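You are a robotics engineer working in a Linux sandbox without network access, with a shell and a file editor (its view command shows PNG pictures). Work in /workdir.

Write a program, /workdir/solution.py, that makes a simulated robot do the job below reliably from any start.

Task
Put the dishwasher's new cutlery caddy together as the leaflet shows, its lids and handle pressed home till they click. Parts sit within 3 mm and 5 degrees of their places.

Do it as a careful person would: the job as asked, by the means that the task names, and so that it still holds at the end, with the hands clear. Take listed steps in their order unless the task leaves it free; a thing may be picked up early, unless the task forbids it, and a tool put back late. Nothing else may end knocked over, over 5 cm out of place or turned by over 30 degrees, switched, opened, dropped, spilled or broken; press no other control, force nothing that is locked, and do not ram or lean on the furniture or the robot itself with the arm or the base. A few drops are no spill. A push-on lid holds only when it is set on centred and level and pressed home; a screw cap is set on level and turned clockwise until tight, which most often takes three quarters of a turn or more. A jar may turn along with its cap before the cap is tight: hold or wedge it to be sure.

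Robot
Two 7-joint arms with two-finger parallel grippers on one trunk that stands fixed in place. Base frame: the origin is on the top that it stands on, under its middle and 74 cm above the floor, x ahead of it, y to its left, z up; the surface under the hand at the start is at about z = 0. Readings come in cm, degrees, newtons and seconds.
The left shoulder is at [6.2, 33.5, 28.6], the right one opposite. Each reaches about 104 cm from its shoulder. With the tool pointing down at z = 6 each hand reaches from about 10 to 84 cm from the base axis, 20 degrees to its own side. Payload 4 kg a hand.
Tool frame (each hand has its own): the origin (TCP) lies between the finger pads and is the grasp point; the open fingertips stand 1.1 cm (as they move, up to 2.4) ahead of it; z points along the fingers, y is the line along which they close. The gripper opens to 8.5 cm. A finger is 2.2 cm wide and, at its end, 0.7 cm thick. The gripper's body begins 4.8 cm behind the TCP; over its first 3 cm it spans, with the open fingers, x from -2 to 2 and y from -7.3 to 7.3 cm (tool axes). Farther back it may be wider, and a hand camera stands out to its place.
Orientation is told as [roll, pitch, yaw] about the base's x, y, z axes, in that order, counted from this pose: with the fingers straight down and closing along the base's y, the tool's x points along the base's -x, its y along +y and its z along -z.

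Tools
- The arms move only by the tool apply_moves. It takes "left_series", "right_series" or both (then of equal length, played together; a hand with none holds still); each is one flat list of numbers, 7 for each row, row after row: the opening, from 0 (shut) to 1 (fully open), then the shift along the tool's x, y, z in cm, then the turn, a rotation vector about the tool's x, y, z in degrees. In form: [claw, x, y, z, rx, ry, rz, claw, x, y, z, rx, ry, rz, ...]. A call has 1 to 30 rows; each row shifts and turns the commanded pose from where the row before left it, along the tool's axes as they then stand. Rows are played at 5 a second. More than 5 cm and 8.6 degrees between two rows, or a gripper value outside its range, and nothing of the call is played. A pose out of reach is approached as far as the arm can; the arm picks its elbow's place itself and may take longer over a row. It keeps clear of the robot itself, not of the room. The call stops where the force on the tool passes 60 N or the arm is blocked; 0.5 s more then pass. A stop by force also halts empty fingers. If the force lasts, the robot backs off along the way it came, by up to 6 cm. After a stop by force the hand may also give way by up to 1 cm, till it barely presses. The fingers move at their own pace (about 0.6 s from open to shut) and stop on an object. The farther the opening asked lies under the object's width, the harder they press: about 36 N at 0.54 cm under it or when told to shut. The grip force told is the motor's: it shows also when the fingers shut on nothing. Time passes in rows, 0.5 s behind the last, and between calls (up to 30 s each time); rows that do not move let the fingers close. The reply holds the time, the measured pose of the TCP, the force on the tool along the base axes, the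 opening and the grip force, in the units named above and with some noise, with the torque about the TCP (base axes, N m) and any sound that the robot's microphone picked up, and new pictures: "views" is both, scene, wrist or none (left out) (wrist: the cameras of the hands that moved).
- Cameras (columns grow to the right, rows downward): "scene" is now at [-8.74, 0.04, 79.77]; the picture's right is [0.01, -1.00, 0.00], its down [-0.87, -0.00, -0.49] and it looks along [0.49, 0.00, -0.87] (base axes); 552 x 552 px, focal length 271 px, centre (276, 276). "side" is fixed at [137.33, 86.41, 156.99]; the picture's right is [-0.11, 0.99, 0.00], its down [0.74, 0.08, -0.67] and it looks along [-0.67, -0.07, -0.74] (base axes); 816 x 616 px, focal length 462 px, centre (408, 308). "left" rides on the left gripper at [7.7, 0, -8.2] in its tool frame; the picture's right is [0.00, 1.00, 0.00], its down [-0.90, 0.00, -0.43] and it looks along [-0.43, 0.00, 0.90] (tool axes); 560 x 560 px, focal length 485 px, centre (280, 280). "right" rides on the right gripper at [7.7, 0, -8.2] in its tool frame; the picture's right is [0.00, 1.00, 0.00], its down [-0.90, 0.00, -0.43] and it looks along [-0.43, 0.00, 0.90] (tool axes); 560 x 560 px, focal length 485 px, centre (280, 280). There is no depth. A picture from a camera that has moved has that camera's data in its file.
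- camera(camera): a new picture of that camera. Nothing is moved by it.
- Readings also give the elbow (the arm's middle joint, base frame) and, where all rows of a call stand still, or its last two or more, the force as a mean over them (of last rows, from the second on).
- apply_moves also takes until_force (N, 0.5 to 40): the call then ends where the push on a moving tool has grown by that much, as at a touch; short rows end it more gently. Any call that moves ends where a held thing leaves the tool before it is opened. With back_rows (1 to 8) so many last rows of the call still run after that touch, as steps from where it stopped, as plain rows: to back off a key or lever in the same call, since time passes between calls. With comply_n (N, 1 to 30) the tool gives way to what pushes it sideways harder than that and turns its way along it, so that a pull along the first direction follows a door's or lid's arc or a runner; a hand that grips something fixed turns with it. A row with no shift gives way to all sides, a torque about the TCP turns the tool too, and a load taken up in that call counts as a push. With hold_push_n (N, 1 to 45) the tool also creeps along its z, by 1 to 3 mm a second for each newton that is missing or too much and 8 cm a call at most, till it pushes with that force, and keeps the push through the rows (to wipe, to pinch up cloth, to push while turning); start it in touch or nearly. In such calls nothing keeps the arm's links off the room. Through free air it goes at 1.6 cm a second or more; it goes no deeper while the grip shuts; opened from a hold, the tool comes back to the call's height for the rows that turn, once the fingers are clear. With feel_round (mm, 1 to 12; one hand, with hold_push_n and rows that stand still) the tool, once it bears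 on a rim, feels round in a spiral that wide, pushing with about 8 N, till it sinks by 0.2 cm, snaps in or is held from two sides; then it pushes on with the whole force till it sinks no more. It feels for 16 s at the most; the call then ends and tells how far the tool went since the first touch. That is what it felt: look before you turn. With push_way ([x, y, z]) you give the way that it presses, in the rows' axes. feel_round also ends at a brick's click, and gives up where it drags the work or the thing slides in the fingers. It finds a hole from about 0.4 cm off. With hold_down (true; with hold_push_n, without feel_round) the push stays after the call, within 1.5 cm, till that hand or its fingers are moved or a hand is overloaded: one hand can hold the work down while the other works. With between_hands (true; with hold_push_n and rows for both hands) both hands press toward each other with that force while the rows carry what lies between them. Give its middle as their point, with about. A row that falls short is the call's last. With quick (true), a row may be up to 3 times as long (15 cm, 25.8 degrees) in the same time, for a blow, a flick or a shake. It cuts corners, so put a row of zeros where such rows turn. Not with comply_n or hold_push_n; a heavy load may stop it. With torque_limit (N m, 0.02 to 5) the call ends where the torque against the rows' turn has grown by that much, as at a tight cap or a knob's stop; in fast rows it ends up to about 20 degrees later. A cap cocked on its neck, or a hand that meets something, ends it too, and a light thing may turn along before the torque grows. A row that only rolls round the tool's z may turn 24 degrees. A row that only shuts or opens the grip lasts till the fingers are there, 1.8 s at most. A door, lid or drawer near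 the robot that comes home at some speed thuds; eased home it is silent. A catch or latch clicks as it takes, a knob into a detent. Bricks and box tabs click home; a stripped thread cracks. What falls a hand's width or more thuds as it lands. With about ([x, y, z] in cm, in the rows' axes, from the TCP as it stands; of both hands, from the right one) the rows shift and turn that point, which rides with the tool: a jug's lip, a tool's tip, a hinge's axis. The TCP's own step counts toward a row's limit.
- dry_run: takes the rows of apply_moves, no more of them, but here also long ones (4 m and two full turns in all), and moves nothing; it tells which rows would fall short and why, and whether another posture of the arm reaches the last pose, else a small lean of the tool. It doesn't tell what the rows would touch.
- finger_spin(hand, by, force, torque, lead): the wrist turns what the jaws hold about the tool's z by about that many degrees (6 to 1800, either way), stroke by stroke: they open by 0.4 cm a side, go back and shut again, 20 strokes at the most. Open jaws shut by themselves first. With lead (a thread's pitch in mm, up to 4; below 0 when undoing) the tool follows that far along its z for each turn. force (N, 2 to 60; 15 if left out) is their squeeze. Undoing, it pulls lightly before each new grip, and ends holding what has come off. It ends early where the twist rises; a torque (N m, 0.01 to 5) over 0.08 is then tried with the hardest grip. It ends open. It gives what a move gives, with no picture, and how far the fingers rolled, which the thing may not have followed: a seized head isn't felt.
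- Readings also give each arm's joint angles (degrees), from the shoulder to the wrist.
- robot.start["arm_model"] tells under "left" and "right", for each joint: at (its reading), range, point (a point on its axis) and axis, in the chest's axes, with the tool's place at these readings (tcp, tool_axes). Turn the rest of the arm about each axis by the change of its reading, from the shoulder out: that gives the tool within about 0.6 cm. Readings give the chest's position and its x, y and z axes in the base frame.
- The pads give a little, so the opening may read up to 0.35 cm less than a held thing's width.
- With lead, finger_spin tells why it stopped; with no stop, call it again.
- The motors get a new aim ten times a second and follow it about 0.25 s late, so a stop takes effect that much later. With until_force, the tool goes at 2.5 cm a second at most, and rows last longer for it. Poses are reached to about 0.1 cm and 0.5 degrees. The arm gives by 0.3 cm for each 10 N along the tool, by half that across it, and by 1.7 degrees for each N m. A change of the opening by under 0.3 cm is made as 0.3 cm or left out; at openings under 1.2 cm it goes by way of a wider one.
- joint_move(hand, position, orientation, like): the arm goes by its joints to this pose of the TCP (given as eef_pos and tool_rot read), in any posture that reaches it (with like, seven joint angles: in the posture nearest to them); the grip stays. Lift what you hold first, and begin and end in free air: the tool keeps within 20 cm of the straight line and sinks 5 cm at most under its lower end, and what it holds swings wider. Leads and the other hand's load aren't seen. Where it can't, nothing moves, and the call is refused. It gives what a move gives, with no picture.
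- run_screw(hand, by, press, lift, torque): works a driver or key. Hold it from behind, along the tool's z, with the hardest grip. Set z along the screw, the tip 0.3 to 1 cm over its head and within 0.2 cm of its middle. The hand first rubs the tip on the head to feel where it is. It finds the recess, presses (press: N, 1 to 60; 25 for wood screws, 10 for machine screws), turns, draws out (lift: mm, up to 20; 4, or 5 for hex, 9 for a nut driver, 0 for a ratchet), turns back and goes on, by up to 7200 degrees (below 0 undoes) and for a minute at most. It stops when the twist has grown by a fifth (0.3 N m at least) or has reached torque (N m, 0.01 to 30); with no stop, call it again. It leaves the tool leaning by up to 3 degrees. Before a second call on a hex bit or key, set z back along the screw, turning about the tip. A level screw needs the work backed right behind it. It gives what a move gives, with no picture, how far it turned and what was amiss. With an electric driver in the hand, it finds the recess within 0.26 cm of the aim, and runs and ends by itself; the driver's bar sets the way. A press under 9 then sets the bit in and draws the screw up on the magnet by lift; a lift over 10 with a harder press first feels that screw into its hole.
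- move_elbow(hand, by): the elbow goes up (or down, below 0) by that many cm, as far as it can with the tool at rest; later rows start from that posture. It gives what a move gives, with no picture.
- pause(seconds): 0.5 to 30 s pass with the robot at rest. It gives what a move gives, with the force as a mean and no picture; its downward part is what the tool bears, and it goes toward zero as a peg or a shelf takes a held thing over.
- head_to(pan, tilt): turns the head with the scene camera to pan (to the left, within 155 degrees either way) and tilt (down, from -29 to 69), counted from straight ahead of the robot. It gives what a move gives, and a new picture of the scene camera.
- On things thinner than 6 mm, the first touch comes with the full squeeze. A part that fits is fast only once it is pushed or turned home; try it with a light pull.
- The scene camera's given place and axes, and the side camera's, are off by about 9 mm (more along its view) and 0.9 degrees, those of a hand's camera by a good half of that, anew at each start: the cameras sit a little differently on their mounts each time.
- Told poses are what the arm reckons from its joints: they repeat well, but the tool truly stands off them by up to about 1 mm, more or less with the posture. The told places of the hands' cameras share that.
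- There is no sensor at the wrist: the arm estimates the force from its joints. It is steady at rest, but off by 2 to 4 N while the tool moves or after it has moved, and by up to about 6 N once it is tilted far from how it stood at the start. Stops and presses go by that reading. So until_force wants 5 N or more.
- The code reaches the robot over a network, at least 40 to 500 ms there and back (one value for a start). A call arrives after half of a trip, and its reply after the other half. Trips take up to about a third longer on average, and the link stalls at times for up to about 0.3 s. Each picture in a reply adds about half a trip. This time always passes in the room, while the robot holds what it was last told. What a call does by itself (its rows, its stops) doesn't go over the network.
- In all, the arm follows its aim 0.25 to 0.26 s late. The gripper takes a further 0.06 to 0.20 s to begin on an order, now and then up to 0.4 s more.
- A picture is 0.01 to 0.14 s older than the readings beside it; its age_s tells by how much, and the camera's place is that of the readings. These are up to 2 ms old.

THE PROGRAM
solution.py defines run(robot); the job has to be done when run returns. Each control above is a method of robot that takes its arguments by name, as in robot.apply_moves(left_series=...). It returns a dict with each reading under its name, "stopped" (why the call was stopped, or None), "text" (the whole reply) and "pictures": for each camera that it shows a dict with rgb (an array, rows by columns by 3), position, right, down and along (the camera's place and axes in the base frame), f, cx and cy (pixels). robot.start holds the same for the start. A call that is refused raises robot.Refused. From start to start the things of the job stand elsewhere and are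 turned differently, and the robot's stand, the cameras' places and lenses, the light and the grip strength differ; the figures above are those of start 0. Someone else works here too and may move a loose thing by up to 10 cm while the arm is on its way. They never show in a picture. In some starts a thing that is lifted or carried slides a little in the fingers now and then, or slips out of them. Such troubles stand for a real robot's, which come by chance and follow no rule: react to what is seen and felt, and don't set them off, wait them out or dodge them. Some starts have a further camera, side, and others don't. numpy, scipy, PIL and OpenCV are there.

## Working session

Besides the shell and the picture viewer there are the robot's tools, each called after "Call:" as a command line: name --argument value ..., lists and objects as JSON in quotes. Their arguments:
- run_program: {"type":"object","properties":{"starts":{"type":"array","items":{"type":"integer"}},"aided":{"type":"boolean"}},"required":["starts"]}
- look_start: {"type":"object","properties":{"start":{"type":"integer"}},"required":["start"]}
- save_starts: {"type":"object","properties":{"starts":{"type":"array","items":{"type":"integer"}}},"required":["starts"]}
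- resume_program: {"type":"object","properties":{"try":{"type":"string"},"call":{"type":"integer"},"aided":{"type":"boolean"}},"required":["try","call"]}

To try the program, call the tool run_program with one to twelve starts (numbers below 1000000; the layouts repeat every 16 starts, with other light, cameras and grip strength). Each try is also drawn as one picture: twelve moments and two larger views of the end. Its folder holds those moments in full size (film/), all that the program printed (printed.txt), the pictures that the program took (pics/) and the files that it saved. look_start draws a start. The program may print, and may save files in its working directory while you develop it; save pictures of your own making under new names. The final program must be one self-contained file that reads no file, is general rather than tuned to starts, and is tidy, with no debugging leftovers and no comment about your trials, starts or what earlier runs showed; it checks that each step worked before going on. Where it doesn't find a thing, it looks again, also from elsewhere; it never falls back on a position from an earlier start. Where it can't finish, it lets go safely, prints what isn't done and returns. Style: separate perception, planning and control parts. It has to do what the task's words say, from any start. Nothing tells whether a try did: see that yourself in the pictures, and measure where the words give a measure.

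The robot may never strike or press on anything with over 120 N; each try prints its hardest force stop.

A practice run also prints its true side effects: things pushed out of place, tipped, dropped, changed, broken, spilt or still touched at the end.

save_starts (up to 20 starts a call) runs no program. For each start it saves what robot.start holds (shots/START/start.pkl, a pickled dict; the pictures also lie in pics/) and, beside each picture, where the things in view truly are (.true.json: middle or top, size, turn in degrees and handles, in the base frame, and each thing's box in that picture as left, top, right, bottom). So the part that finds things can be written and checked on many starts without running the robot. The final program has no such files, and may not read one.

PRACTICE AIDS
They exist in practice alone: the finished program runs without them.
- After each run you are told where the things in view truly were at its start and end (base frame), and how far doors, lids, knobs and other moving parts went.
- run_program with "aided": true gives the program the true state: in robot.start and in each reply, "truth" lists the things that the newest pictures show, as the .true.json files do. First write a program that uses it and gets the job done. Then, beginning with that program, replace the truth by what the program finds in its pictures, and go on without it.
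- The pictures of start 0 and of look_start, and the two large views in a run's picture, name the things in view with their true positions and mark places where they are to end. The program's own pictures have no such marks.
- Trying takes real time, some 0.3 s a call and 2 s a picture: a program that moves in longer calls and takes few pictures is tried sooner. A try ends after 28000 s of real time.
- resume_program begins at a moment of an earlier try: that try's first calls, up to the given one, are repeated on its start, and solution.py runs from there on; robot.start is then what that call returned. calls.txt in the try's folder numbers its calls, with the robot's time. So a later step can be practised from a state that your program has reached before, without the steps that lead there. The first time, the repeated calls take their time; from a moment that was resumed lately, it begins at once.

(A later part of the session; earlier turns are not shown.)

```bash
cd /workdir; cat src/d_grasps.py src/e_planning.py
```

```text
# ----------------------------------------------------------------------------------------------
# Planning: the ways to hold a part
# ----------------------------------------------------------------------------------------------

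@dataclass(eq=False)
class Grasp:
    pose: np.ndarray        # of the tool in the part's frame, with the fingers shut
    width: float
    opening: float          # of the fingers as they come and go
    depth: float            # how far they reach over the part
    cost: float
    final: bool = False     # whether the part can be set in when it is held so
    skew: float = 0.0       # by how much the fingers turn the part as they shut

    def entry(self):
        """The pose to which the tool comes with open fingers."""
        if self.final:
            return self.pose
        pivot = frame((0, 0, finger_reach(self.width) - self.depth / 2), (self.skew, 0, 0))
        return self.pose @ pivot @ frame((0, 0, self.depth / 2 - finger_reach(self.opening)))

    def approach(self):
        return [backed(self.entry, by) for by in (0, 1, 2.5, 5, 8, 11)]


def pointing_down(position, bearing, lean=0.0):
    """The tool pose with the camera's side toward a bearing and the fingers leaning toward that side."""
    return frame(position, (0, 0, bearing)) @ frame(turn=(180, 0, 0)) @ frame(turn=(0, lean, 0))


def from_the_top(top, tips, width, opening, bearing=0, cost=0.0):
    """Grasps, straight and leaning, with the fingers between two heights in a part's frame."""
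    middle, grasps = (top + tips) / 2, []
    for lean, turn in itertools.product(range(-30, 31, 6), (0, 180)):
        slant = np.radians(abs(lean))
        beyond = (middle - tips - 1.1 * np.sin(slant)) / np.cos(slant)
        pose = backed(pointing_down((0, 0, middle), bearing + turn, lean), finger_reach(width) - beyond)
        grasps.append(Grasp(pose, width, opening, top - tips, cost + (lean / 15) ** 2, final=True))
    return sorted(grasps, key=lambda grasp: grasp.cost)


FINAL_GRASPS = {
    **dict.fromkeys(SLOTS, from_the_top(0, -3.4, 0.4, 2.2)),
    **dict.fromkeys(LIDS, from_the_top(1.5, 0.2, 0.5, 2.0) + from_the_top(1.5, 0.2, 3.1, 4.6, bearing=90, cost=2)),
    HANDLE: from_the_top(0, -2.9, 1.6, 4.0)}


def pinches(box, axis):
    """Grasps across one axis of a box, from all round, that give the pads enough to hold."""
    closing, first, second = np.eye(3)[[axis, (axis + 1) % 3, (axis + 2) % 3]]
    width = 2 * box.half[axis]
    pad = np.array([(x, 0, -z) for x in np.linspace(-1, 1, 9) for z in np.arange(0.05, 3, 0.1)])
    for angle in np.radians(np.arange(0, 360, 22.5)):
        way = np.cos(angle) * first + np.sin(angle) * second
        side = np.cross(closing, way)
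        span = max(np.abs(side) @ box.half - 1.1, 0)
        for offset in np.linspace(-span, span, 2 * int(np.ceil(span / 2.2)) + 1):
            start = box.pose[:3, 3] + offset * side - 30 * way
            enters, leaves = box.crossing(start, way)
            for depth in (0.7, 1.4, 2.6):
                tips = from_axes(closing, way, start + (enters + depth) * way)
                area = 6.6 * (np.abs(place(inverse(box.pose) @ tips, pad)) < box.half).all(1).mean()
                if area < 1.0 or depth > leaves - enters + 1.0:
                    continue
                lever = np.linalg.norm(tips[:2, 3])
                for skew in (0, 22, -22, 44, -44) if width < 1 and depth == 1.4 else (0,):
                    opening = width / np.cos(np.radians(skew)) + depth * np.tan(np.radians(abs(skew))) + 1.8
                    for turn in (0, 180):
                        yield Grasp(backed(tips, finger_reach(width)) @ frame(turn=(0, 0, turn)), width, opening, depth,
                                    1 + 4 / area + lever / 10 + (skew / 22) ** 2, skew=skew)


def hooks(shape, slant=np.radians(30)):
    """Grasps on a divider that lies flat: one finger on its end, the edge of the other in the mouth of a slot."""
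    slots, slotted_side = SLOTS[shape]
    half, rise = shape.solids[0].half[::2]
    width = (half - slots[-1] - SLOT_HALF) / np.cos(slant)
    for end, face, turn in itertools.product((1, -1), repeat=3):
        mouth = np.array([end * (slots[-1] + SLOT_HALF), slotted_side * rise, 0])
        closing = np.array([end * np.cos(slant), -slotted_side * np.sin(slant), 0])
        outward = np.array([end * np.sin(slant), slotted_side * np.cos(slant), 0])
        middle = frame((0, 0, -rise), (90, 0, 0)) @ from_axes(turn * closing, face * UP, mouth + closing * width / 2 + 0.83 * outward)
        yield Grasp(backed(middle, finger_reach(width) - 0.15), width - 0.15, width + 2.0, 0.35, 4)


@functools.cache
def catches(shape):
    """The other grasps by which a part can be taken up, however it lies; the best first."""
    grasps = [grasp for box in shape.solids for axis in range(3) if box.half[axis] < 3 for grasp in pinches(box, axis)
              if clearance(grasp.approach[:3], hand_boxes(grasp.opening), shape.solids) > 0.2
              and clearance([grasp.pose], finger_boxes(grasp.width + 0.4), shape.solids) > 0.1]
    return sorted(grasps + (list(hooks(shape)) if shape in SLOTS else []), key=lambda grasp: grasp.cost)


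def leaves_room(held, grasp, margin=1.0):
    """Whether a second hand can come to a grasp while the first one holds the part."""
    holder = [box.moved(held.pose) for box in hand_boxes(held.opening)]
    return clearance(grasp.approach, hand_boxes(grasp.opening), holder) > margin


def leads_on(shape, held):
    """Whether a part that is held so can be set in, by this hand or by the other."""
    return held.final or any(leaves_room(held, grasp) for grasp in FINAL_GRASPS[shape])


def successors(shape, held):
    """The grasps with which the other hand may take a part over: final ones, or else such as lead on to one."""
    if leads_on(shape, replace(held, final=False)):
        return [grasp for grasp in FINAL_GRASPS[shape] if leaves_room(held, grasp)][:12]
    firm = (grasp for grasp in catches(shape) if grasp.depth > 1 and not grasp.skew)
    return list(itertools.islice((grasp for grasp in firm if leaves_room(held, grasp) and leads_on(shape, grasp)), 12))


def closing_axis(grip):
    """The part's axis along which the fingers close, from its pose in the tool's frame."""
    return int(np.abs(grip[1, :3]).argmax())


def jaws_aligned(grip):
    """A part's pose in the tool's frame once the jaws have centred it and squared it up."""
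    closing = grip[:3, closing_axis(grip)]
    aligned = swung(closing, (0, np.sign(closing[1]), 0), grip[:3, 3]) @ grip
    aligned[1, 3] = 0
    return aligned


# ----------------------------------------------------------------------------------------------
# Planning: what is where, and how the arms get there
# ----------------------------------------------------------------------------------------------

UPPER_ARM, FOREARM, WRIST_IN_TOOL = 42.1, 31.4, (0, 0, -31.0)

# The leaflet's steps: each part's seat in the shell's frame, whose y runs along the shell.
STEPS = (
    [(LONG_DIVIDER, frame((0, 0, -0.05), (0, 0, 90)))]
    + [(CROSS_DIVIDER, frame((0, row * CELL_PITCH, -0.05))) for row in (0, 1, -1)]
    + [(BLUE_LID, frame((2.9 * side, row * CELL_PITCH, 0.3))) for side in (1, -1) for row in (-0.5, 0.5)]
    + [(ORANGE_LID, frame((2.9 * side, -1.5 * side * CELL_PITCH, 0.3))) for side in (1, -1)]
    + [(HANDLE, frame((0, 0, 7.7), (0, 0, 90)))])


@dataclass(eq=False)
class Part:
    shape: Shape
    pose: np.ndarray
    upright: bool = True    # whether it stands on the board or the table as it did at first

    def boxes(self):
        return [box.moved(self.pose) for box in self.shape.solids]

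    def moved(self, pose):
        return Part(self.shape, pose @ self.pose, upright=False)

    def face(self):
        return self.pose @ FALLEN[self.shape].sides[0]

    def stance(self):
        """Its pose without the lean that its clips allow."""
        return level(self.pose) if self.upright and self.shape in CLIPS else self.pose

    def lowest(self):
        return corners_of(self.boxes())[:, 2].min()


class Bench:
    """What is known of the table: the shell, the loose parts and, in the shell's frame, the fitted ones."""

    def __init__(self, shoulders):
        self.shell = None
        self.loose, self.fitted = [], []
        self.back = 42.0        # up to this distance ahead the table is known to hold only parts
        self.leaflet = None     # the slab under its face, once that has been seen
        self.fixtures = [Box.spanning((x - 5, x + 5), (y - 5, y + 5), (0, z + 6))
                         for x, y, z in [*shoulders, (0, 0, 40)]]

    def note_shell(self, pose):
        self.shell = Part(SHELL, frame(pose[:3, 3], (0, 0, wrapped(heading(pose), 180))))

    def note(self, part):
        self.loose.append(part)
        if part.upright and part.shape in CLIPS:
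            self.fixtures += [box.moved(part.stance()) for box in CLIPS[part.shape]]
            self.back = max(self.back, corners_of(part.boxes())[:, 0].max() + 3)

    def forget(self, part):
        self.loose = [other for other in self.loose if other is not part]

    def has_room(self, part):
        """Whether a part could be where it seems to be without running through a known thing."""
        known = self.boxes() + (self.shell.boxes() if part.upright else [])
        return (all(distance(other.pose, part.pose) > 2 for other in self.loose if other.shape is part.shape)
                and clearance([part.pose], part.shape.solids, known) > -0.39 and part.lowest() > -0.7)

    def on_caddy(self, part):
        return clearance([part.pose], part.shape.solids, self.shell.boxes()) < 0.3

    def covers(self):
        """The fitted lids and the handle, which hide parts of the caddy from above, in the shell's frame."""
        return [box for part in self.fitted if part.shape not in SLOTS for box in part.boxes()]

    def boxes(self, without=None):
        caddy = SHELL_WALLS + [box for part in self.fitted for box in part.boxes()]
        return ([box for part in self.loose if part is not without for box in part.boxes()]
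                + ([box.moved(self.shell.pose) for box in caddy] if self.shell else []))

    def behind(self):
        """The room behind the parts, where the leaflet leans."""
        return self.leaflet or Box.spanning((0, 30), (-90, 90), (-20, 31)).moved(frame((self.back, 0, 0), (0, 30, 0)))

    def obstacles(self, without=None):
        """All known things, with the clips and the robot's posts."""
        return self.boxes(without) + self.fixtures + [self.behind()]

    def unexplained(self, points, known):
        """Those points that lie neither on the table, the board or the leaflet nor on some known boxes."""
        if not self.leaflet:
            self.leaflet = leaning_sheet(points[self.behind().contains(points)])
        points = points[(points[:, 2] > 0.25) & (np.abs(points[:, 2] - BOARD_TOP) > 0.2)]
        points = points[~inside_any([*known, *self.fixtures, SHELL_FLOOR.moved(self.shell.pose)], points, 0.45)]
        return points[~inside_any([self.leaflet], points, 0.3)] if self.leaflet else points


def ground(height):
    return Box.spanning((-50, 150), (-150, 150), (-50, height))


def posture(shoulder, tool):
    """The angles of an arm with its elbow up: its bearing, shoulder, elbow, wrist bend and wrist turn."""
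    reach = place(tool, WRIST_IN_TOOL) - shoulder
    span = np.linalg.norm(reach)
    bearing = np.arctan2(reach[1], reach[0])
    elbow = np.arccos(np.clip((span ** 2 - UPPER_ARM ** 2 - FOREARM ** 2) / (2 * UPPER_ARM * FOREARM), -1, 1))
    upper = np.arccos(reach[2] / span) - np.arctan2(FOREARM * np.sin(elbow), UPPER_ARM + FOREARM * np.cos(elbow))
    forearm = [*np.sin(upper + elbow) * np.array([np.cos(bearing), np.sin(bearing)]), np.cos(upper + elbow)]
    bend = np.arccos(np.clip(tool[:3, 2] @ forearm, -1, 1))
    twist = np.arctan2(tool[1, 0] + tool[0, 1], tool[0, 0] - tool[1, 1])
    return (*np.degrees([bearing, upper, elbow, bend]), wrapped(np.degrees(twist - bearing)))


def strain(shoulder, tool):
    """How awkward a pose is for an arm: 0 when easy, infinite when out of its reach."""
    bearing, upper, elbow, bend, turn = posture(shoulder, tool)
    if abs(bearing) > 115 or upper < -25 or not 25 < elbow < 142 or bend > 111 or abs(turn) > 150 or tool[2, 2] > 0.2:
        return np.inf
    excess = np.array([(15 - upper) / 10, (elbow - 132) / 10, (50 - elbow) / 15, (bend - 100) / 10,
                       (abs(turn) - 110) / 40, (tool[2, 2] + 0.5) * 2])
    return float((np.maximum(excess, 0) ** 2).sum() + 0.1 * (turn / 150) ** 2)


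def cheapest_first(ranked):
    """The options of a list that gives each with its cost, but for those that are out of the question."""
    return [option for cost, option in sorted(ranked, key=lambda entry: entry[0]) if cost < np.inf]


def between(shoulder, start, goal, arc):
    """Poses on the way to the goal, straight or in an arc round the shoulder, that keep the wrist in its range."""
    first, last = posture(shoulder, start), posture(shoulder, goal)
    swing = last[0] - first[0]
    spin = swing + last[4] - first[4]
    rest = turn_between(start, frame(turn=(0, 0, -spin)) @ goal)
    radii = [np.linalg.norm((place(pose, WRIST_IN_TOOL) - shoulder)[:2]) for pose in (start, goal)]
    length = max(distance(start, goal), np.radians(abs(swing)) * np.mean(radii) if arc else 0)
    count = int(max(1, np.ceil(length / 4.5), np.ceil((abs(spin) + np.linalg.norm(rest)) / 8.4)))
    poses = []
    for share in np.arange(1, count + 1) / count:
        pose = frame(turn=(0, 0, share * spin)) @ start @ frame(turn=share * rest)
        pose[:3, 3] = start[:3, 3] + share * (goal[:3, 3] - start[:3, 3])
        if arc:
            wrist = place(frame(shoulder, (0, 0, first[0] + share * swing)), (np.interp(share, (0, 1), radii), 0, 0))
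            pose[:2, 3] += (wrist - place(pose, WRIST_IN_TOOL))[:2]
        poses.append(pose)
    return poses


def routes(shoulder, start, goal, boxes, obstacles):
    """Ways up, across and down, each at the lowest height that leaves room under the hand and its load."""
    lowest = max(start[2, 3], goal[2, 3])
    for arc in (True, False):
        for height in np.arange(lowest, max(lowest + 1, 50), 1.0):
            above = at_height(start, height)
            across = [above] + between(shoulder, above, at_height(goal, height), arc)
            if clearance(across, boxes, obstacles + [ground(BOARD_TOP + HANDLE_HEIGHT)]) > 2.5:
                descent = [at_height(goal, z) for z in np.arange(goal[2, 3], height + 1, 2.0)]
                if clearance(descent, boxes, obstacles) > 0.8:
                    yield across + [goal]
                break


def aimed_at(tool, point, range_):
    """The tool pose, turned like the given one, whose camera has the point in the middle of its picture."""
    return shifted(tool, *(point - place(tool @ CAMERA_IN_TOOL, (0, 0, range_))))


def viewpoints(shoulder, point, range_, wish):
    """Poses from which a hand's camera sees a point, by ease and by what a wish makes of turn, lean and eye."""
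    bearing = np.degrees(np.arctan2(point[1] - shoulder[1], point[0] - shoulder[0]))
    ranked = []
    for spin, tip in itertools.product(range(-135, 136, 15), [*range(-60, -10, 10), *range(-10, 25, 5), *range(25, 90, 10)]):
        tool = aimed_at(pointing_down((0, 0, 0), bearing + spin, tip), point, range_)
        ranked.append((strain(shoulder, tool) + wish(spin, tip, (tool @ CAMERA_IN_TOOL)[:3, 3]), tool))
    return cheapest_first(ranked)


def from_above(turn=None, lean=25.0):
    """The wish for a view with the hand turned and leaning about so."""
    def wish(spin, tip, _):
        return ((tip - lean) / 20) ** 2 + (0 if turn is None else ((spin - turn) / 25) ** 2) if -10 <= tip <= 25 else np.inf
    return wish


def facing(part, screens, other_eye):
    """The wish for a free view down on a part's broad side, from another direction than that of another eye."""
    face, rows = part.face(), FALLEN[part.shape].model.outline.rows
    points = place(part.pose, rows[::len(rows) // 40, :3])

    def wish(_, __, eye):
        sight = unit(eye - face[:3, 3])
        hidden = np.any([box.hides(eye, points) for box in screens], axis=0).mean()
        square_on = sight @ face[:3, 2]
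        return (6 * hidden + 12 * max(0, 0.8 - abs(square_on)) ** 2 + (part.shape in LIDS and square_on < 0)
                + 100 * max(0, sight @ unit(other_eye - face[:3, 3]) - 0.8) ** 2) if sight[2] > 0.55 else np.inf
    return wish


def placing(shoulder, seat, grip):
    """Of a seat's two ways round, the one that is easier for the arm, and its strain."""
    def cost(pose):
        return strain(shoulder, shifted(pose @ inverse(grip), z=6))
    best = min(seat, seat @ frame(turn=(0, 0, 180)), key=cost)
    return best, cost(best)


def grasp_cost(hand, grasp, tool, seat, failures):
    """What speaks against taking a part with the tool at this pose, to bring it to its seat."""
    onward = placing(hand.shoulder, seat, inverse(grasp.pose))[1] if grasp.final else 6
    again = sum(distance(tool, failed) < 1.5 and angle_between(tool, failed) < 25 for failed in failures)
    return grasp.cost + strain(hand.shoulder, tool) + strain(hand.shoulder, backed(tool, 10)) + onward + 3 * again


def grasp_options(hands, bench, part, seat, failures):
    """The ways to take a part up from where it is, easiest first: each a hand and its grasp."""
    ranked = []
    for grasp in FINAL_GRASPS[part.shape] + ([] if part.upright else catches(part.shape)):
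        tool = part.stance() @ grasp.entry
        if tool[2, 2] < -0.5:
            ranked += [(grasp_cost(hand, grasp, tool, seat, failures) + distance(frame(hand.shoulder), tool) / 15,
                        (hand, grasp)) for hand in hands]
    obstacles, floor = bench.obstacles(without=part), ground(min(BOARD_TOP, part.lowest() + 0.1))
    second_best = []
    for hand, grasp in cheapest_first(ranked):
        tool, boxes = part.stance() @ grasp.entry, hand_boxes(grasp.opening)
        poses = [shifted(tool, z=z) for z in range(0, 15, 2)] if part.upright else part.pose @ np.array(grasp.approach)
        if clearance([tool], boxes, [floor]) > -0.25 and clearance(poses, boxes, obstacles) > 0.25:
            if leads_on(part.shape, grasp):
                yield hand, grasp
            else:
                second_best.append((hand, grasp))
    yield from second_best


def way_out(tool, boxes, obstacles):
    """The direction in which a part that has just been gripped comes free best."""
    def room(way):
        out = [shifted(tool, *(by * way)) for by in (1, 2, 3.5, 5)]
        poses = out + [shifted(out[-1], z=z) for z in range(2, 14, 2)]
        return min(0.3, clearance(poses, boxes, obstacles)) + 0.1 * way[2]
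    sideways = [unit((np.cos(angle), np.sin(angle), rise)) for angle in np.arange(8) * np.pi / 4 for rise in (2, 0.8, 0.3)]
    return max([UP, -tool[:3, 2], *sideways], key=room)


def free_air(bench):
    """Places over the table at which to look at a part or pass it on, each with a cost if it is over the caddy."""
    return [((x, y, z), 2.0 * (np.linalg.norm((bench.shell.pose[:2, 3] - (x, y)) / (10, 16)) < 1))
            for x, y, z in itertools.product((24, 33, 42), (-18, 0, 18), (24, 32))]


def handovers(giver, taker, bench, seat, failures):
    """The ways to pass a held part on, easiest first: each a pose of the giving tool and the other's grasp."""
    held, ranked = giver.grasp, []
    turns = [frame(turn=(roll, 0, yaw)) @ frame(turn=(0, spin, 0))
             for roll, yaw, spin in itertools.product((-25, 0, 25), (-25, 0, 25), range(0, 360, 30))]
    for grasp in successors(giver.load.shape, held):
        line = unit(place(grasp.pose, WRIST_IN_TOOL) - place(held.pose, WRIST_IN_TOOL)) * np.sign(taker.shoulder[1])
        lined_up = inverse(from_axes(line, np.eye(3)[np.abs(line).argmin()], grasp.pose[:3, 3]))
        for (spot, risk), turn in itertools.product(free_air(bench), turns):
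            pose = frame(spot) @ turn @ lined_up
            cost = strain(giver.shoulder, pose @ held.pose) + risk
            if cost < np.inf:
                ranked.append((cost + grasp_cost(taker, grasp, pose @ grasp.entry, seat, failures), (pose, grasp)))
    obstacles = bench.obstacles()
    for pose, grasp in cheapest_first(ranked):
        if clearance(pose @ np.array(grasp.approach), hand_boxes(grasp.opening), obstacles) > 3:
            yield pose @ held.pose, grasp


def resting_places(hand, bench):
    """Tool poses just over free table at which a held part may be put down, nearest first."""
    obstacles, ranked = bench.obstacles(), []
    for x, y, bearing in itertools.product(range(18, 42, 5), range(-40, 41, 5), (0, 90, -90)):
        tool = pointing_down((x, y, 0), bearing)
        tool = shifted(tool, z=BOARD_TOP + 3 - hand.load.moved(tool).lowest())
        if clearance([shifted(tool, z=-3)], hand.boxes(), obstacles) > 2:
            ranked.append((strain(hand.shoulder, tool) + distance(tool, hand.pose) / 20, tool))
    return cheapest_first(ranked)


def tap_pattern(step, along, across):
    """Offsets along and across a part, nearest first, at which to feel for its way in."""
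    grid = itertools.product(range(-along, along + 1), range(-across, across + 1))
    return step * np.array(sorted(grid, key=lambda spot: (spot[0] / along) ** 2 + (spot[1] / across) ** 2))
```

```bash
cd /workdir; cat src/f_control.py src/g_scout.py
```

```text
# ----------------------------------------------------------------------------------------------
# Control
# ----------------------------------------------------------------------------------------------

class Trouble(Exception):
    """A step did not go as planned."""


class Unreachable(Trouble):
    """An arm has no free way to where it should go."""


class Astray(Trouble):
    """A part is not where it should be. It comes with the pose at which it was last known."""

    def __init__(self, part, how):
        super().__init__(f"the {part.shape.name} {how}")
        self.part = part


class Hand:
    """One arm. It keeps track of the commanded pose and turns poses into rows."""

    AIM_STEP = 0.1      # the arm follows its aim in steps of this size

    def __init__(self, robot, side):
        self.robot, self.side = robot, side
        model = robot.start["arm_model"][side]
        self.shoulder = np.add(robot.start["chest position"], model["point"][1])
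        self.joint_sense = np.sign(model["axis"][0][2])
        self.load = None        # the held part, with its pose in the tool's frame
        self.grasp = None       # and how it is held
        self.mount = np.eye(4)
        self.claw = 8.5         # the commanded opening
        self.clicks = 0         # how often something was heard to click home
        self._read(robot.start)
        self.aim = self.pose

    def _read(self, reply):
        self.pose = frame(reply[self.side + "_eef_pos"])
        turn = Rotation.from_euler("xyz", reply[self.side + "_tool_rot"], degrees=True)
        self.pose[:3, :3] = turn.as_matrix() @ np.diag([-1.0, 1.0, -1.0])
        self.opening = reply[self.side + "_opening"]
        self.joints = reply[self.side + "_joint angles"]
        self.clicks += sum(str(reply.get("heard")).count(word) for word in ("snap", "click"))
        if reply["stopped"] or any("out of reach" in key for key in reply):
            self.aim = self.pose
        if self.load and ("left the tool" in str(reply["stopped"]) or self.opening < 0.94 * self.grasp.width - 0.2):
            part, self.load = self.load.moved(self.pose), None
            raise Astray(part, "slipped out of the fingers")

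    def _rows(self, poses, step, turn_step=8.5):
        """The rows that lead from the commanded pose through these poses."""
        rows, here = [], self.aim
        for pose in poses:
            shift, turn = pose[:3, 3] - here[:3, 3], turn_between(here, pose)
            count = int(max(1, np.ceil(np.linalg.norm(shift) / step), np.ceil(np.linalg.norm(turn) / turn_step)))
            for _ in range(count):
                rows.append([*(shift @ here[:3, :3] / count), *(turn / count)])
                here = here @ frame(rows[-1][:3], rows[-1][3:])
        return rows

    def _series(self, rows):
        return {self.side + "_series": [float(value) for row in rows for value in (min(1, self.claw / 8.5), *row)]}

    def _play(self, rows, picture=False, **options):
        """Plays rows until they end or are stopped, and returns the last reply."""
        while True:
            batch, rows = rows[:30], rows[30:]
            views = "wrist" if picture and not rows else "none"
            reply = self.robot.apply_moves(views=views, **self._series(batch), **options)
            for row in batch:
                self.aim = self.aim @ frame(row[:3], row[3:])
            self._read(reply)
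            if not rows or self.aim is self.pose:
                return reply

    def move(self, poses, step=4.9, look=False, rest=True):
        """Goes through the poses in free air and comes to rest. With look, returns the view from there."""
        reply = self._play(self._rows(poses + poses[-1:] * (2 if look else int(rest)), step), picture=look)
        if reply["stopped"] or distance(self.pose, poses[-1]) > 2.5 or (look and not reply["pictures"]):
            raise Trouble(f"the {self.side} arm did not get to its goal ({reply['stopped'] or 'out of reach'})")
        return self._view(reply["pictures"][self.side]) if look else None

    def _view(self, picture):
        axes = np.column_stack([picture["right"], picture["down"], picture["along"]])
        position = self.pose[:3, 3] + axes @ CAMERA_IN_TOOL[:3, :3].T @ CAMERA_IN_TOOL[:3, 3]
        fingers = [box.grown(0.15).moved(self.pose) for box in finger_boxes(self.opening)]
        return View({**picture, "position": position}, self.mount, fingers)

    def centre(self, goal, point):
        """Corrects sideways until a point that rides with the tool is as near to its place as it gets."""
        for _ in range(3):
            steps = np.round((place(goal, point) - place(self.pose, point))[:2] / self.AIM_STEP / 1.1)
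            if not steps.any():
                break
            self.move([shifted(self.aim, *(steps * self.AIM_STEP))])

    def push(self, shift, force=6.0, step=0.5):
        """Goes straight by at most this shift, and tells whether something pushed back that hard."""
        return bool(self._play(self._rows([shifted(self.aim, *shift)], step), until_force=force)["stopped"])

    def lower(self, depth, force=6.0, step=0.5):
        return self.push(-depth * UP, force, step)

    def bear_down(self, force):
        """Creeps straight down until the tool pushes with this force."""
        self._play(self._rows([self.aim] * 15, 1.0), hold_push_n=force, push_way=(-self.aim[2, :3]).tolist())
        self.aim = shifted(self.pose, z=-0.03 * force)

    def lift(self, height, step=1.5):
        self._play(self._rows([shifted(self.aim, z=height)], step))

    def back_off(self, by):
        self._play(self._rows([backed(self.aim, by)], 1.5))

    def relax(self):
        """Takes the downward push off the tool."""
        self.lift(max(0.0, self.pose[2, 3] - self.aim[2, 3]), step=0.5)

    def untwist(self):
        """Brings the arm into the posture with its elbow up and its joints in mid-range."""
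        bearing, upper, elbow, bend, turn = posture(self.shoulder, self.pose)
        like = np.array([bearing * self.joint_sense, upper, 0, elbow, 0, bend, turn * self.joint_sense])
        angles = Rotation.from_matrix(self.pose[:3, :3] @ np.diag([-1, 1, -1])).as_euler("xyz", degrees=True)
        try:
            reply = self.robot.joint_move(hand=self.side, position=self.pose[:3, 3].tolist(),
                                          orientation=angles.tolist(), like=like.tolist())
        except self.robot.Refused:
            return
        self.aim = self.pose
        self._read(reply)

    def set_opening(self, opening):
        self.claw = opening
        self._play(self._rows([self.aim], 1.0))

    def shut_in_place(self, width):
        """Closes on something that lies on the ground, drawing back by as much as the fingertips advance."""
        for opening in np.arange(self.claw - 0.4, max(width - 0.9, 1.2), -0.4):
            advance, self.claw = finger_reach(opening) - finger_reach(self.opening), opening
            self.back_off(advance)
            if self.opening > opening + 0.25:
                break
        self.set_opening(0)

    def hold(self, shape, grip, grasp):
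        """Takes note of a part in the fingers, with its pose in the tool's frame."""
        self.load, self.grasp = Part(shape, grip), replace(grasp, pose=inverse(grip))

    def release(self):
        self.load = None
        self.set_opening(self.grasp.opening)

    def reaches(self, poses):
        rows = self._rows(poses[::-(len(poses) // 25 + 1)][::-1], 100.0, 170.0)
        try:
            return self.side + " hand would fall short" not in self.robot.dry_run(**self._series(rows))
        except self.robot.Refused:
            return False

    def boxes(self):
        return hand_boxes(max(self.opening, self.claw)) + (self.load.boxes() if self.load else [])


class Arms:
    """Both arms. Mostly one works while the other waits at the side."""

    HIGH = 29.0         # from this height of the tool on, an arm may change its posture

    def __init__(self, robot):
        self.hands = [Hand(robot, "left"), Hand(robot, "right")]
        self.bench = Bench([hand.shoulder for hand in self.hands])
        self.out = list(self.hands)

    def other(self, hand):
        return self.hands[1 - self.hands.index(hand)]

    def holder(self):
        return next((hand for hand in self.hands if hand.load), None)

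    def obstacles(self, hand):
        other = self.other(hand)
        return self.bench.obstacles() + [box.moved(other.pose) for box in other.boxes()]

    def use(self, hand):
        """Makes room for one hand, or with None parks both. A hand with a part waits over the table."""
        for other in sorted(self.out, key=lambda other: other.load is not None):
            if other is not hand:
                x, y = other.shoulder[:2]
                self.travel(other, [pointing_down((x + ahead, y + aside * np.sign(y), 30), bearing)
                                    for ahead, aside in (((38, 5), (36, 0)) if other.load else ((30, 30), (34, 18))) for bearing in (0, 60 * np.sign(y))])
                self.out.remove(other)

    def way(self, hand, goal, onward=()):
        """A free way to a goal from which the arm also reaches some further poses, or None."""
        for poses in routes(hand.shoulder, hand.aim, goal, hand.boxes(), self.obstacles(hand)):
            if hand.reaches(poses + list(onward)):
                return poses
        return None

    def untwist(self, hand, limit):
        """Resets an arm whose upper arm has rolled further than a limit, unless the other hand is near."""
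        if abs(hand.joints[2]) > limit and distance(hand.pose, self.other(hand).pose) > 35:
            if hand.pose[2, 3] < self.HIGH:
                hand.lift(self.HIGH + 1 - hand.pose[2, 3], step=4)
            hand.untwist()

    def travel(self, hand, goals, look=False, onward=()):
        """Goes to the first of some poses that is free and in reach."""
        self.out += [] if hand in self.out else [hand]
        for limit in (np.inf if hand.load else 90, 20):
            self.untwist(hand, limit)
            for goal in goals[:10]:
                poses = self.way(hand, goal, onward)
                if poses:
                    return hand.move(poses, look=look)
        raise Unreachable(f"the {hand.side} hand has no free way to its goal")

    def view_of(self, hand, point, range_, wish):
        hand.claw = 8.5
        boxes, obstacles = hand.boxes(), self.obstacles(hand) + [ground(BOARD_TOP + 3)]
        goals = (goal for goal in viewpoints(hand.shoulder, np.array(point, float), range_, wish)
                 if clearance([goal], boxes, obstacles) > 2.5)
        return self.travel(hand, list(itertools.islice(goals, 10)), look=True)


# ----------------------------------------------------------------------------------------------
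# Looking round
# ----------------------------------------------------------------------------------------------

@dataclass
class Look:
    """How a kind of part is looked for and looked at."""
    count: int          # how many there are
    support: float      # what a sighting needs to count
    points: int
    range_: float       # from how far it is measured
    turns: tuple = (0,)     # and with the hand turned by how much from the grasp


LOOKS = {LONG_DIVIDER: Look(1, 0.80, 180, 33), CROSS_DIVIDER: Look(3, 0.76, 100, 26), HANDLE: Look(1, 0.78, 160, 33, (90, -90)),
         BLUE_LID: Look(4, 0.85, 140, 23), ORANGE_LID: Look(2, 0.85, 140, 23)}
SURVEY = ((31, 5), (29, 34), (33, -30), (31, -14), (40, -25), (20, 15), (20, -15), (40, 25), (28, -50), (28, 48))
DOUBT = 0.22        # by so much the support may fall short once a part is expected there
SURVEY_RANGE, CADDY_RANGE = 47, 31
SIDESTEPS = ((0, 4), (4, 0), (-1, -2.6), (-2.6, -1))     # of the camera, across its view, to tell depth
ROUGH_SHELL = replace(SHELL, spread=(1, 1, 1, 1, 1, 2))     # as seen by a camera that is not yet calibrated
ROUGH_RISES = np.arange(-1.5, 1.6, 0.5)


def shows_shell(sighting):
    return sighting.support > 0.7 and sighting.points > 150


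class Scout:
    """Takes the hand cameras where they are needed and keeps the bench up to date."""

    def __init__(self, arms):
        self.arms, self.bench = arms, arms.bench

    def hand_for(self, spot):
        """The nearer hand, unless that one holds something; the other makes room for it."""
        hand = self.arms.hands[0 if spot[1] > 0 else 1]
        hand = self.arms.other(hand) if hand.load else hand
        self.arms.use(hand)
        return hand

    def views(self, spots, wishes=(from_above(),), range_=SURVEY_RANGE):
        """Views of one spot after another, each with its spot and its hand."""
        for spot, wish in itertools.product(spots, wishes):
            try:
                hand = self.hand_for(spot)
                yield spot, hand, self.arms.view_of(hand, (*spot, 0), range_, wish)
            except Unreachable:
                continue

    # The caddy

    def find_shell(self, shape, rises=(0,)):
        last = [self.bench.shell.pose[:2, 3]] if self.bench.shell else []
        for spot, _, view in self.views([*last, *SURVEY]):
            for sighting in filter(shows_shell, search(shape, view, spot, 20, count=2, rises=rises)):
                return self.bench.note_shell(sighting.pose)
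        raise Trouble("the shell was not found")

    def calibrate(self, hand):
        """Learns how the hand's camera sits from the shell as seen from five sides."""
        side = np.sign(hand.shoulder[1])
        for _ in range(3):
            self.arms.use(hand)
            hand.mount = np.eye(4)
            views, poses = [], []
            for turn, lean in ((135, 25), (65, 5), (0, -10), (-65, 5), (-135, 25)):
                shell = self.bench.shell.pose
                view = self.arms.view_of(hand, shell[:3, 3], CADDY_RANGE, from_above(turn * side, lean))
                sighting = refine(ROUGH_SHELL, view, shell, rises=ROUGH_RISES, radius=3.5)
                if shows_shell(sighting):
                    views.append(view)
                    poses.append(sighting.pose)
            if len(views) >= 4:
                mount, shell, misfit = calibrate_camera(views, poses)
                if misfit < 1.2:
                    hand.mount = mount
                    return self.bench.note_shell(shell)
            self.find_shell(ROUGH_SHELL, ROUGH_RISES)
        raise Trouble(f"the {hand.side} camera could not be calibrated")

    def caddy_shape(self):
        return replace(SHELL, screens=self.bench.covers())

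    def view_caddy(self, hand):
        """Looks at the caddy from above and measures where it stands."""
        for turn in (None, 90, -90):
            self.arms.use(hand)
            view = self.arms.view_of(hand, self.bench.shell.pose[:3, 3], CADDY_RANGE, from_above(turn))
            sighting = refine(self.caddy_shape(), view, self.bench.shell.pose)
            if shows_shell(sighting):
                self.bench.note_shell(sighting.pose)
                return view
            self.find_shell(self.caddy_shape())
        raise Trouble("the caddy could not be measured")

    def seated(self, view, shape, seat):
        """Whether a view shows a part in its seat."""
        expected = self.bench.shell.pose @ seat
        covers = [box.moved(self.bench.shell.pose) for box in self.bench.covers()]
        sighting = fit_pose(OVER_CADDY.get(shape, shape), [view], expected, (0.15, 0.15, 0.1, 0.3, 0.3, 1), covers, 4)
        return sighting.support > 0.45 and distance(sighting.pose, expected) < 0.35

    # The loose parts

    def missing(self, shape):
        return LOOKS[shape].count - sum(part.shape is shape for part in self.bench.loose + self.bench.fitted)

    def confirm(self, part):
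        """Looks at an upright part from closer by and from another side, and tells whether it is really there."""
        look = LOOKS[part.shape]
        view = self.arms.view_of(self.hand_for(part.pose[:2, 3]), part.pose[:3, 3], look.range_ + 5, from_above(75, 0))
        sighting = refine(part.shape, view, part.pose, self.bench.boxes())
        return sighting.support > look.support - DOUBT and sighting.points > look.points / 2

    def note_standing(self, shape, view, spot):
        """Notes the upright parts of one kind that a view shows and that are not yet known."""
        screens = [box.grown(0.5) for box in self.bench.boxes() + self.bench.shell.boxes()]
        for sighting in search(shape, view, spot, 22, screens, self.missing(shape) + 1):
            part, look = Part(shape, sighting.pose), LOOKS[shape]
            likely = sighting.support > look.support - DOUBT / 2 and sighting.points >= look.points and tilt(part.pose) < 20
            if likely and self.missing(shape) and self.bench.has_room(part):
                with contextlib.suppress(Unreachable):
                    if sighting.support > look.support or self.confirm(part):
                        self.bench.note(part)

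    def survey(self):
        """Finds the parts, looking from one place after another until none is missing."""
        for spot, _, view in self.views(SURVEY):
            for shape in filter(self.missing, LOOKS):
                self.note_standing(shape, view, spot)
            if not any(map(self.missing, LOOKS)):
                break

    def screens(self, hand, part):
        other = self.arms.other(hand)
        fingers = [box.grown(0.15).moved(other.pose) for box in hand_boxes(other.opening)]
        return [box.grown(0.1) for box in self.bench.boxes(without=part)] + fingers

    def sight(self, hand, view, range_, part, earlier=()):
        """Adds views from close beside a first one, and looks in them for a part in any pose. Returns it with the views."""
        start, views, screens = hand.aim, [view], self.screens(hand, part)
        for shift in SIDESTEPS:
            with contextlib.suppress(Unreachable):
                views.append(self.arms.travel(hand, [shifted(start, *view.pose[:3, :2] @ shift)], look=True))
        if len(views) < 4:
            raise Unreachable(f"the {hand.side} hand has no room to look round")
        points = tinted(part.shape, view, self.bench.unexplained(surface_points(views, range_), screens))
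        return locate(part.shape, [*views, *earlier], points, part.pose, screens), views

    def study(self, hand, part, other_eye, earlier=()):
        """Measures a part in any pose, from its broad side and not from where another eye is. Returns the views."""
        range_ = LOOKS[part.shape].range_ + 4
        view = self.arms.view_of(hand, part.face()[:3, 3], range_, facing(part, self.screens(hand, part), other_eye))
        sighting, views = self.sight(hand, view, range_, part, earlier)
        if not sighting:
            raise Astray(part, "is not where it seemed to be")
        part.pose = sighting.pose
        return views

    def hunt(self, lost):
        """Finds a part that has fallen or been moved: from several sides round where it last was, then everywhere."""
        shape, round_about = lost.shape, (from_above(), from_above(90, -5), from_above(-90, -5), from_above(0, -5))
        known = len(self.bench.loose)
        for spot, hand, view in itertools.chain(self.views([lost.pose[:2, 3]], round_about), self.views(SURVEY)):
            self.note_standing(shape, view, spot)
            if len(self.bench.loose) > known:
                return self.bench.loose[-1]
            with contextlib.suppress(Astray, Unreachable):
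                sighting, views = self.sight(hand, view, SURVEY_RANGE, lost)
                if sighting:
                    part = Part(shape, sighting.pose, upright=False)
                    self.study(hand, part, view.pose[:3, 3], views[:2])
                    if self.bench.has_room(part):
                        self.bench.note(part)
                        return part
        raise Trouble(f"the {shape.name} was not found")
```

```bash
cd /workdir; cat src/h_job.py
```

```text
# ----------------------------------------------------------------------------------------------
# Taking parts up
# ----------------------------------------------------------------------------------------------

class Picker:
    """Takes a part up, however it lies, and gets it into a grasp with which it can be set in."""

    def __init__(self, scout):
        self.scout, self.arms, self.bench = scout, scout.arms, scout.bench
        self.failures = []      # tool poses at which a grasp came to nothing

    def fetch(self, shape, seat):
        """Takes up a part of one kind: first one that is in the way on the caddy, else one that stands, the nearest."""
        parts = sorted((part for part in self.bench.loose if part.shape is shape),
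                       key=lambda part: (not self.bench.on_caddy(part), not part.upright, distance(part.pose, seat)))
        for part in parts:
            options = grasp_options(self.arms.hands, self.bench, part, seat, self.failures)
            for hand, grasp in itertools.islice(options, 10):
                self.arms.use(hand)
                with contextlib.suppress(Unreachable):
                    return (self.pick if part.upright else self.catch)(hand, part, grasp)
        raise Unreachable(f"no {shape.name} is in reach")

    def pick(self, hand, part, grasp):
        shape, look, tool = part.shape, LOOKS[part.shape], part.stance() @ grasp.pose
        overs = [aimed_at(frame(turn=(0, 0, turn)) @ tool, part.pose[:3, 3], look.range_) for turn in look.turns]
        hand.claw = 8.5
        view = self.arms.travel(hand, [min(overs, key=lambda pose: strain(hand.shoulder, pose))], look=True,
                                onward=[shifted(tool, z=z) for z in (5, 0, 12)])
        sighting = refine(shape, view, part.pose, self.bench.boxes(without=part))
        if sighting.support < look.support - DOUBT or angle_between(turned_like(sighting.pose, part.pose), part.pose) > 20:
            raise Astray(part, "is not where it was")
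        part.pose = turned_like(sighting.pose, part.pose)
        self.take(hand, part, grasp, [view])
        hand.lift(4)
        return hand

    def catch(self, hand, part, grasp):
        """Takes up a part that has fallen."""
        hand.claw = grasp.opening
        if not self.arms.way(hand, part.pose @ grasp.approach[-1], [part.pose @ grasp.entry]):
            raise Unreachable(f"the {part.shape.name} cannot be reached that way")
        self.take(hand, part, grasp, self.size_up(hand, part, grasp))
        way = way_out(hand.pose, hand.boxes(), self.bench.obstacles())
        if hand.push(5 * way, force=20):
            self.failures.append(part.pose @ grasp.entry)
            hand.release()
            hand.back_off(8)
            raise Astray(part, "is caught on something")
        return hand

    def size_up(self, hand, part, grasp):
        """Measures a part from aside and then brings the hand in line with its grasp. Returns some views."""
        expected = part.pose
        views = self.scout.study(hand, part, (part.pose @ grasp.approach[3] @ CAMERA_IN_TOOL)[:3, 3])
        giver = self.arms.holder()
        if giver:
            giver.hold(part.shape, inverse(giver.pose) @ part.pose, giver.grasp)
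        unchanged = distance(part.pose, expected) < 0.6 and angle_between(part.pose, expected) < 8
        if not (leaves_room(giver.grasp, grasp, margin=0.4) if giver else unchanged):
            raise Trouble(f"the {part.shape.name} lies otherwise than it seemed")
        hand.claw = grasp.opening
        try:
            self.arms.travel(hand, [part.pose @ grasp.approach[-1]], onward=[part.pose @ grasp.entry])
        except Unreachable:
            self.failures.append(part.pose @ grasp.entry)
            raise
        return views[:2]

    def take(self, hand, part, grasp, earlier):
        """Measures a part again from close by, puts the fingers round it and shuts them."""
        shape, screens = part.shape, self.scout.screens(hand, part)
        model, spread = (shape, shape.spread) if part.upright else (FALLEN[shape].model, (0.5, 0.5, 0.5, 3, 3, 3))
        way = -UP if part.upright else (part.pose @ grasp.entry)[:3, 2]

        def short_of(gap):
            return shifted(part.stance() @ grasp.entry, *(-gap * way))

        hand.claw = grasp.opening
        start = max(grasp.depth + 2.5, (short_of(0) - hand.aim)[:3, 3] @ way - 8)
        view = hand.move([short_of(start), short_of(grasp.depth + 2.5)], look=True)
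        part.pose = fit_pose(model, [*earlier, view], part.pose, spread, screens, reach=4).pose
        try:
            if fit_pose(model, [view], part.pose, [0.03] * 6, screens, reach=3).support < 0.4:
                raise Astray(part, "has moved")
            hand.move([short_of(grasp.depth + 1)])
            self.close_on(hand, part, grasp, short_of(0), way)
        except Astray:
            self.failures.append(short_of(0))
            hand.set_opening(grasp.opening)
            hand.move([short_of(11)], step=1.5)
            raise
        self.bench.forget(part)
        grip = jaws_aligned(inverse(hand.pose) @ part.stance()) if grasp.final else inverse(grasp.pose)
        hand.hold(shape, grip, grasp)

    def close_on(self, hand, part, grasp, tool, way):
        """The last stretch. Round a flat thing the fingers feel for what it lies on."""
        flat = grasp.depth < 0.5
        if not grasp.final:
            hand.centre(shifted(tool, *(-(grasp.depth + 1) * way)), (0, 0, FINGER_REACH))
        if hand.push((grasp.depth + 1 + 0.4 * flat) * way, force=6 if flat else 8):
            if grasp.final or (tool - hand.pose)[:3, 3] @ way > 0.15 + 0.35 * grasp.depth:
                raise Astray(part, "cannot be got at that way")
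            hand.back_off(0.05)
        if part.upright:
            hand.centre(tool, (0, 0, FINGER_REACH))
        if grasp.final:
            hand.set_opening(0)
        else:
            hand.shut_in_place(grasp.width)
        leeway = 0.2 + 0.05 * grasp.width
        if not -leeway < hand.opening - grasp.width < (grasp.opening if grasp.skew else leeway + 0.2 * (not part.upright)):
            raise Astray(part, "is not in the fingers")

    def hand_over(self, giver, seat):
        """Passes the held part to the other hand, and returns that one."""
        taker = self.arms.other(giver)
        self.arms.use(giver)
        for _ in range(6):
            for tool, grasp in itertools.islice(handovers(giver, taker, self.bench, seat, self.failures), 1):
                try:
                    self.arms.travel(giver, [tool])
                except Unreachable:
                    self.failures.append(tool @ giver.load.pose @ grasp.entry)
                    continue
                part = giver.load.moved(giver.pose)
                self.take(taker, part, grasp, self.size_up(taker, part, grasp))
                giver.release()
                giver.back_off(14)
                return taker
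        raise Unreachable(f"the {giver.load.shape.name} cannot be passed to the other hand")

    def check_grip(self, hand):
        """Has the other hand measure how the part sits in the fingers."""
        self.arms.use(hand)
        spots = cheapest_first([(risk + distance(frame(spot), hand.pose) / 20, spot) for spot, risk in free_air(self.bench)])
        self.arms.travel(hand, [pointing_down(spot, 0) for spot in spots])
        part = hand.load.moved(hand.pose)
        self.scout.study(self.arms.other(hand), part, hand.pose[:3, 3] + 30 * UP)
        held = inverse(part.pose) @ hand.pose
        firm = any(distance(held, grasp.pose) < 0.3 + grasp.depth / 2 and angle_between(held, grasp.pose) < 10
                   for grasp in FINAL_GRASPS[part.shape])
        hand.hold(part.shape, jaws_aligned(inverse(held)) if firm else inverse(held), replace(hand.grasp, final=firm))

    def put_down(self, hand):
        """Lays the held part on free table."""
        self.arms.use(hand)
        self.arms.travel(hand, resting_places(hand, self.bench))
        hand.lower(5)
        hand.release()
        hand.lift(15)


# ----------------------------------------------------------------------------------------------
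# Setting parts in
# ----------------------------------------------------------------------------------------------

class Fitter:
    """Brings a held part into its seat by sight and touch."""

    def __init__(self, scout):
        self.scout, self.arms, self.bench = scout, scout.arms, scout.bench

    def hover(self, hand, seat):
        """Carries the held part over its seat and measures both there. Returns the tool's pose for the seat."""
        shape = hand.load.shape
        target, _ = placing(hand.shoulder, self.bench.shell.pose @ seat, hand.load.pose)
        way_round = inverse(self.bench.shell.pose) @ target
        over = shifted(target, z=shape.height - seat[2, 3] + 3.0)
        self.arms.use(hand)
        view = self.arms.travel(hand, [over @ hand.grasp.pose], look=True)
        if shape in LIDS:
            sighting = held_lid(shape, view, hand.pose @ hand.load.pose, closing_axis(hand.load.pose), hand.opening)
            if sighting.support > 0.45:
                hand.hold(shape, inverse(hand.pose) @ sighting.pose, hand.grasp)
        held = [box.grown(0.15) for box in hand.load.moved(hand.pose).boxes()]
        shell = fit_pose(self.scout.caddy_shape(), [view], self.bench.shell.pose, (0.1, 0.1, 0.05, 0.05, 0.05, 0.3),
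                         held, reach=6)
        if shell.support < 0.6:
            raise Trouble("the caddy has moved")
        self.bench.note_shell(shell.pose)
        return self.bench.shell.pose @ way_round @ hand.grasp.pose

    def come_down(self, hand, goal, gap):
        """Brings the held part's foot to a small gap over the rim, straight above its seat."""
        foot = place(hand.load.pose, (0, 0, -hand.load.shape.height))
        hand.move([at_height(goal, hand.aim[2, 3])], step=1.0, rest=False)
        if not hand.lower(place(hand.pose, foot)[2] - self.bench.shell.pose[2, 3] - gap):
            hand.centre(goal, foot)

    def feel_in(self, hand, floor, past, pattern, step=0.5):
        """Lowers the tool toward one height, tapping round for the way in until it gets past another."""
        middle, axes = hand.aim, level(hand.aim @ hand.load.pose)[:3, :2]
        for offset in pattern:
            if offset.any():
                hand.lift(0.25)
                hand.move([at_height(shifted(middle, *axes @ offset), hand.aim[2, 3])])
            hand.lower(hand.aim[2, 3] - floor, step=step)
            if hand.pose[2, 3] < past:
                return
        raise Trouble(f"the {hand.load.shape.name} does not go in")

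    def set_in(self, hand, seat):
        """Sets the held part in, presses it home and lets go."""
        shape, clicks = hand.load.shape, hand.clicks
        goal = self.hover(hand, seat)
        home = goal[2, 3]
        self.come_down(hand, goal, 0.3 if shape in LIDS else 0.8)
        if shape in SLOTS:
            floor = home - 0.4 if shape is LONG_DIVIDER else home + hand.grasp.depth + 0.4
            self.feel_in(hand, floor, home + DIVIDER_HEIGHT - 1.5, tap_pattern(0.13, 3, 1))
            if hand.pose[2, 3] > floor + 0.5:
                self.feel_in(hand, floor, floor + (2 if shape is LONG_DIVIDER else 0.5), tap_pattern(0.07, 2, 2))
        else:
            if shape is HANDLE:
                self.feel_in(hand, home - 1, home + 1.2, tap_pattern(0.17, 3, 1), step=0.3)
            else:
                self.feel_in(hand, home - 0.6, home + 0.33, tap_pattern(0.1, 3, 2), step=0.2)
            self.press_home(hand, clicks)
        hand.relax()
        hand.release()
        hand.lift(5)

    def press_home(self, hand, clicks):
        for force in (25, 40):
            if hand.clicks == clicks:
                hand.lower(4, force, step=0.15)
        if hand.clicks == clicks:
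            hand.bear_down(45)
        if hand.clicks == clicks:
            raise Trouble(f"the {hand.load.shape.name} did not click")

    def tamp(self, hand, shape, seat):
        """Pushes a divider down with the fingertips, and tells whether they then feel it level with the rim."""
        rim = self.bench.shell.pose[2, 3]
        hand.set_opening(0)
        for force in (6, 12, 20):
            hand.lower(hand.aim[2, 3] - rim, force)
            flush = corners_of([box.moved(hand.pose) for box in finger_boxes(0)])[:, 2].min() < rim + 0.35
            if flush:
                break
        hand.lift(6)
        return flush


# ----------------------------------------------------------------------------------------------
# The job
# ----------------------------------------------------------------------------------------------

class Assembly:
    ATTEMPTS = 12

    def __init__(self, robot):
        self.arms = Arms(robot)
        self.bench = self.arms.bench
        self.scout = Scout(self.arms)
        self.picker, self.fitter = Picker(self.scout), Fitter(self.scout)
        self.troubles = (Trouble, robot.Refused)
        self.astray = None      # the part that has to be found again
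        self.home = False       # whether the step's part was heard or felt to go home

    def prepare(self):
        self.scout.find_shell(ROUGH_SHELL, ROUGH_RISES)
        for hand in self.arms.hands:
            self.scout.calibrate(hand)
        self.scout.survey()

    def work(self, shape, seat):
        """Fetches the step's part, unless it is in hand, sets it in and checks it."""
        hand = self.arms.holder()
        if not hand:
            if not any(part.shape is shape for part in self.bench.loose):
                self.scout.hunt(Part(shape, self.bench.shell.pose @ seat))
            hand = self.picker.fetch(shape, self.bench.shell.pose @ seat)
        while not hand.grasp.final:
            hand = self.picker.hand_over(hand, self.bench.shell.pose @ seat)
        self.fitter.set_in(hand, seat)
        self.home = shape not in SLOTS or self.fitter.tamp(hand, shape, seat)
        self.astray = Part(shape, self.bench.shell.pose @ seat, upright=False)
        if not (self.home and self.scout.seated(self.scout.view_caddy(hand), shape, seat)):
            raise Astray(self.astray, "does not seem to sit in its place")

    def review(self, shape, seat):
        """Takes the hands clear and finds out how things stand. Tells whether the step is done after all."""
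        self.clear()
        holder = self.arms.holder()
        hand = self.scout.hand_for(self.arms.out[0].shoulder if self.arms.out else (0, 0))
        view = self.scout.view_caddy(hand)
        if holder:
            if holder.grasp.final:
                self.picker.check_grip(holder)
            return False
        if not self.astray:
            return False
        self.bench.forget(self.astray)
        expected = self.bench.shell.pose @ seat
        if self.scout.seated(view, shape, seat):
            part = Part(shape, expected, upright=False)
            self.bench.note(part)
        else:
            part = self.scout.hunt(self.astray)
        self.astray = None
        if distance(part.pose, expected) > 0.4 or angle_between(turned_like(part.pose, expected), expected) > 5:
            return False
        if shape in SLOTS:
            self.arms.use(hand)
            tips = [shifted(expected @ grasp.pose, z=grasp.depth + 3) for grasp in FINAL_GRASPS[shape]]
            self.arms.travel(hand, sorted(tips[:2], key=lambda tool: strain(hand.shoulder, tool)))
            self.home = self.fitter.tamp(hand, shape, seat)
        if self.home:
            self.bench.forget(part)
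        return self.home

    def clear(self):
        for hand in self.arms.out:
            hand.lift(max(0.0, 26 - hand.pose[2, 3]))

    def persist(self, first, again):
        """Does something, and after each trouble takes it up again."""
        for attempt in range(self.ATTEMPTS):
            try:
                return again() if attempt else first()
            except self.troubles as trouble:
                print("Trouble:", trouble)
                if isinstance(trouble, Astray):
                    self.astray = trouble.part
        raise Trouble("it did not work after several attempts")

    def step(self, shape, seat):
        self.astray, self.home, self.picker.failures = None, False, []
        self.persist(lambda: self.work(shape, seat), lambda: self.review(shape, seat) or self.work(shape, seat))
        self.bench.fitted.append(Part(shape, seat))

    def finish(self):
        """Puts down what is still in hand and parks both arms."""
        self.clear()
        if self.arms.holder():
            self.picker.put_down(self.arms.holder())
        self.arms.use(None)

    def run(self):
        try:
            self.persist(self.prepare, lambda: self.clear() or self.prepare())
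            for shape, seat in STEPS:
                self.step(shape, seat)
        except Trouble:
            print("Not fitted:", ", ".join(shape.name for shape, _ in STEPS[len(self.bench.fitted):]))
        with contextlib.suppress(Trouble):
            self.persist(self.finish, self.finish)


def run(robot):
    Assembly(robot).run()
```

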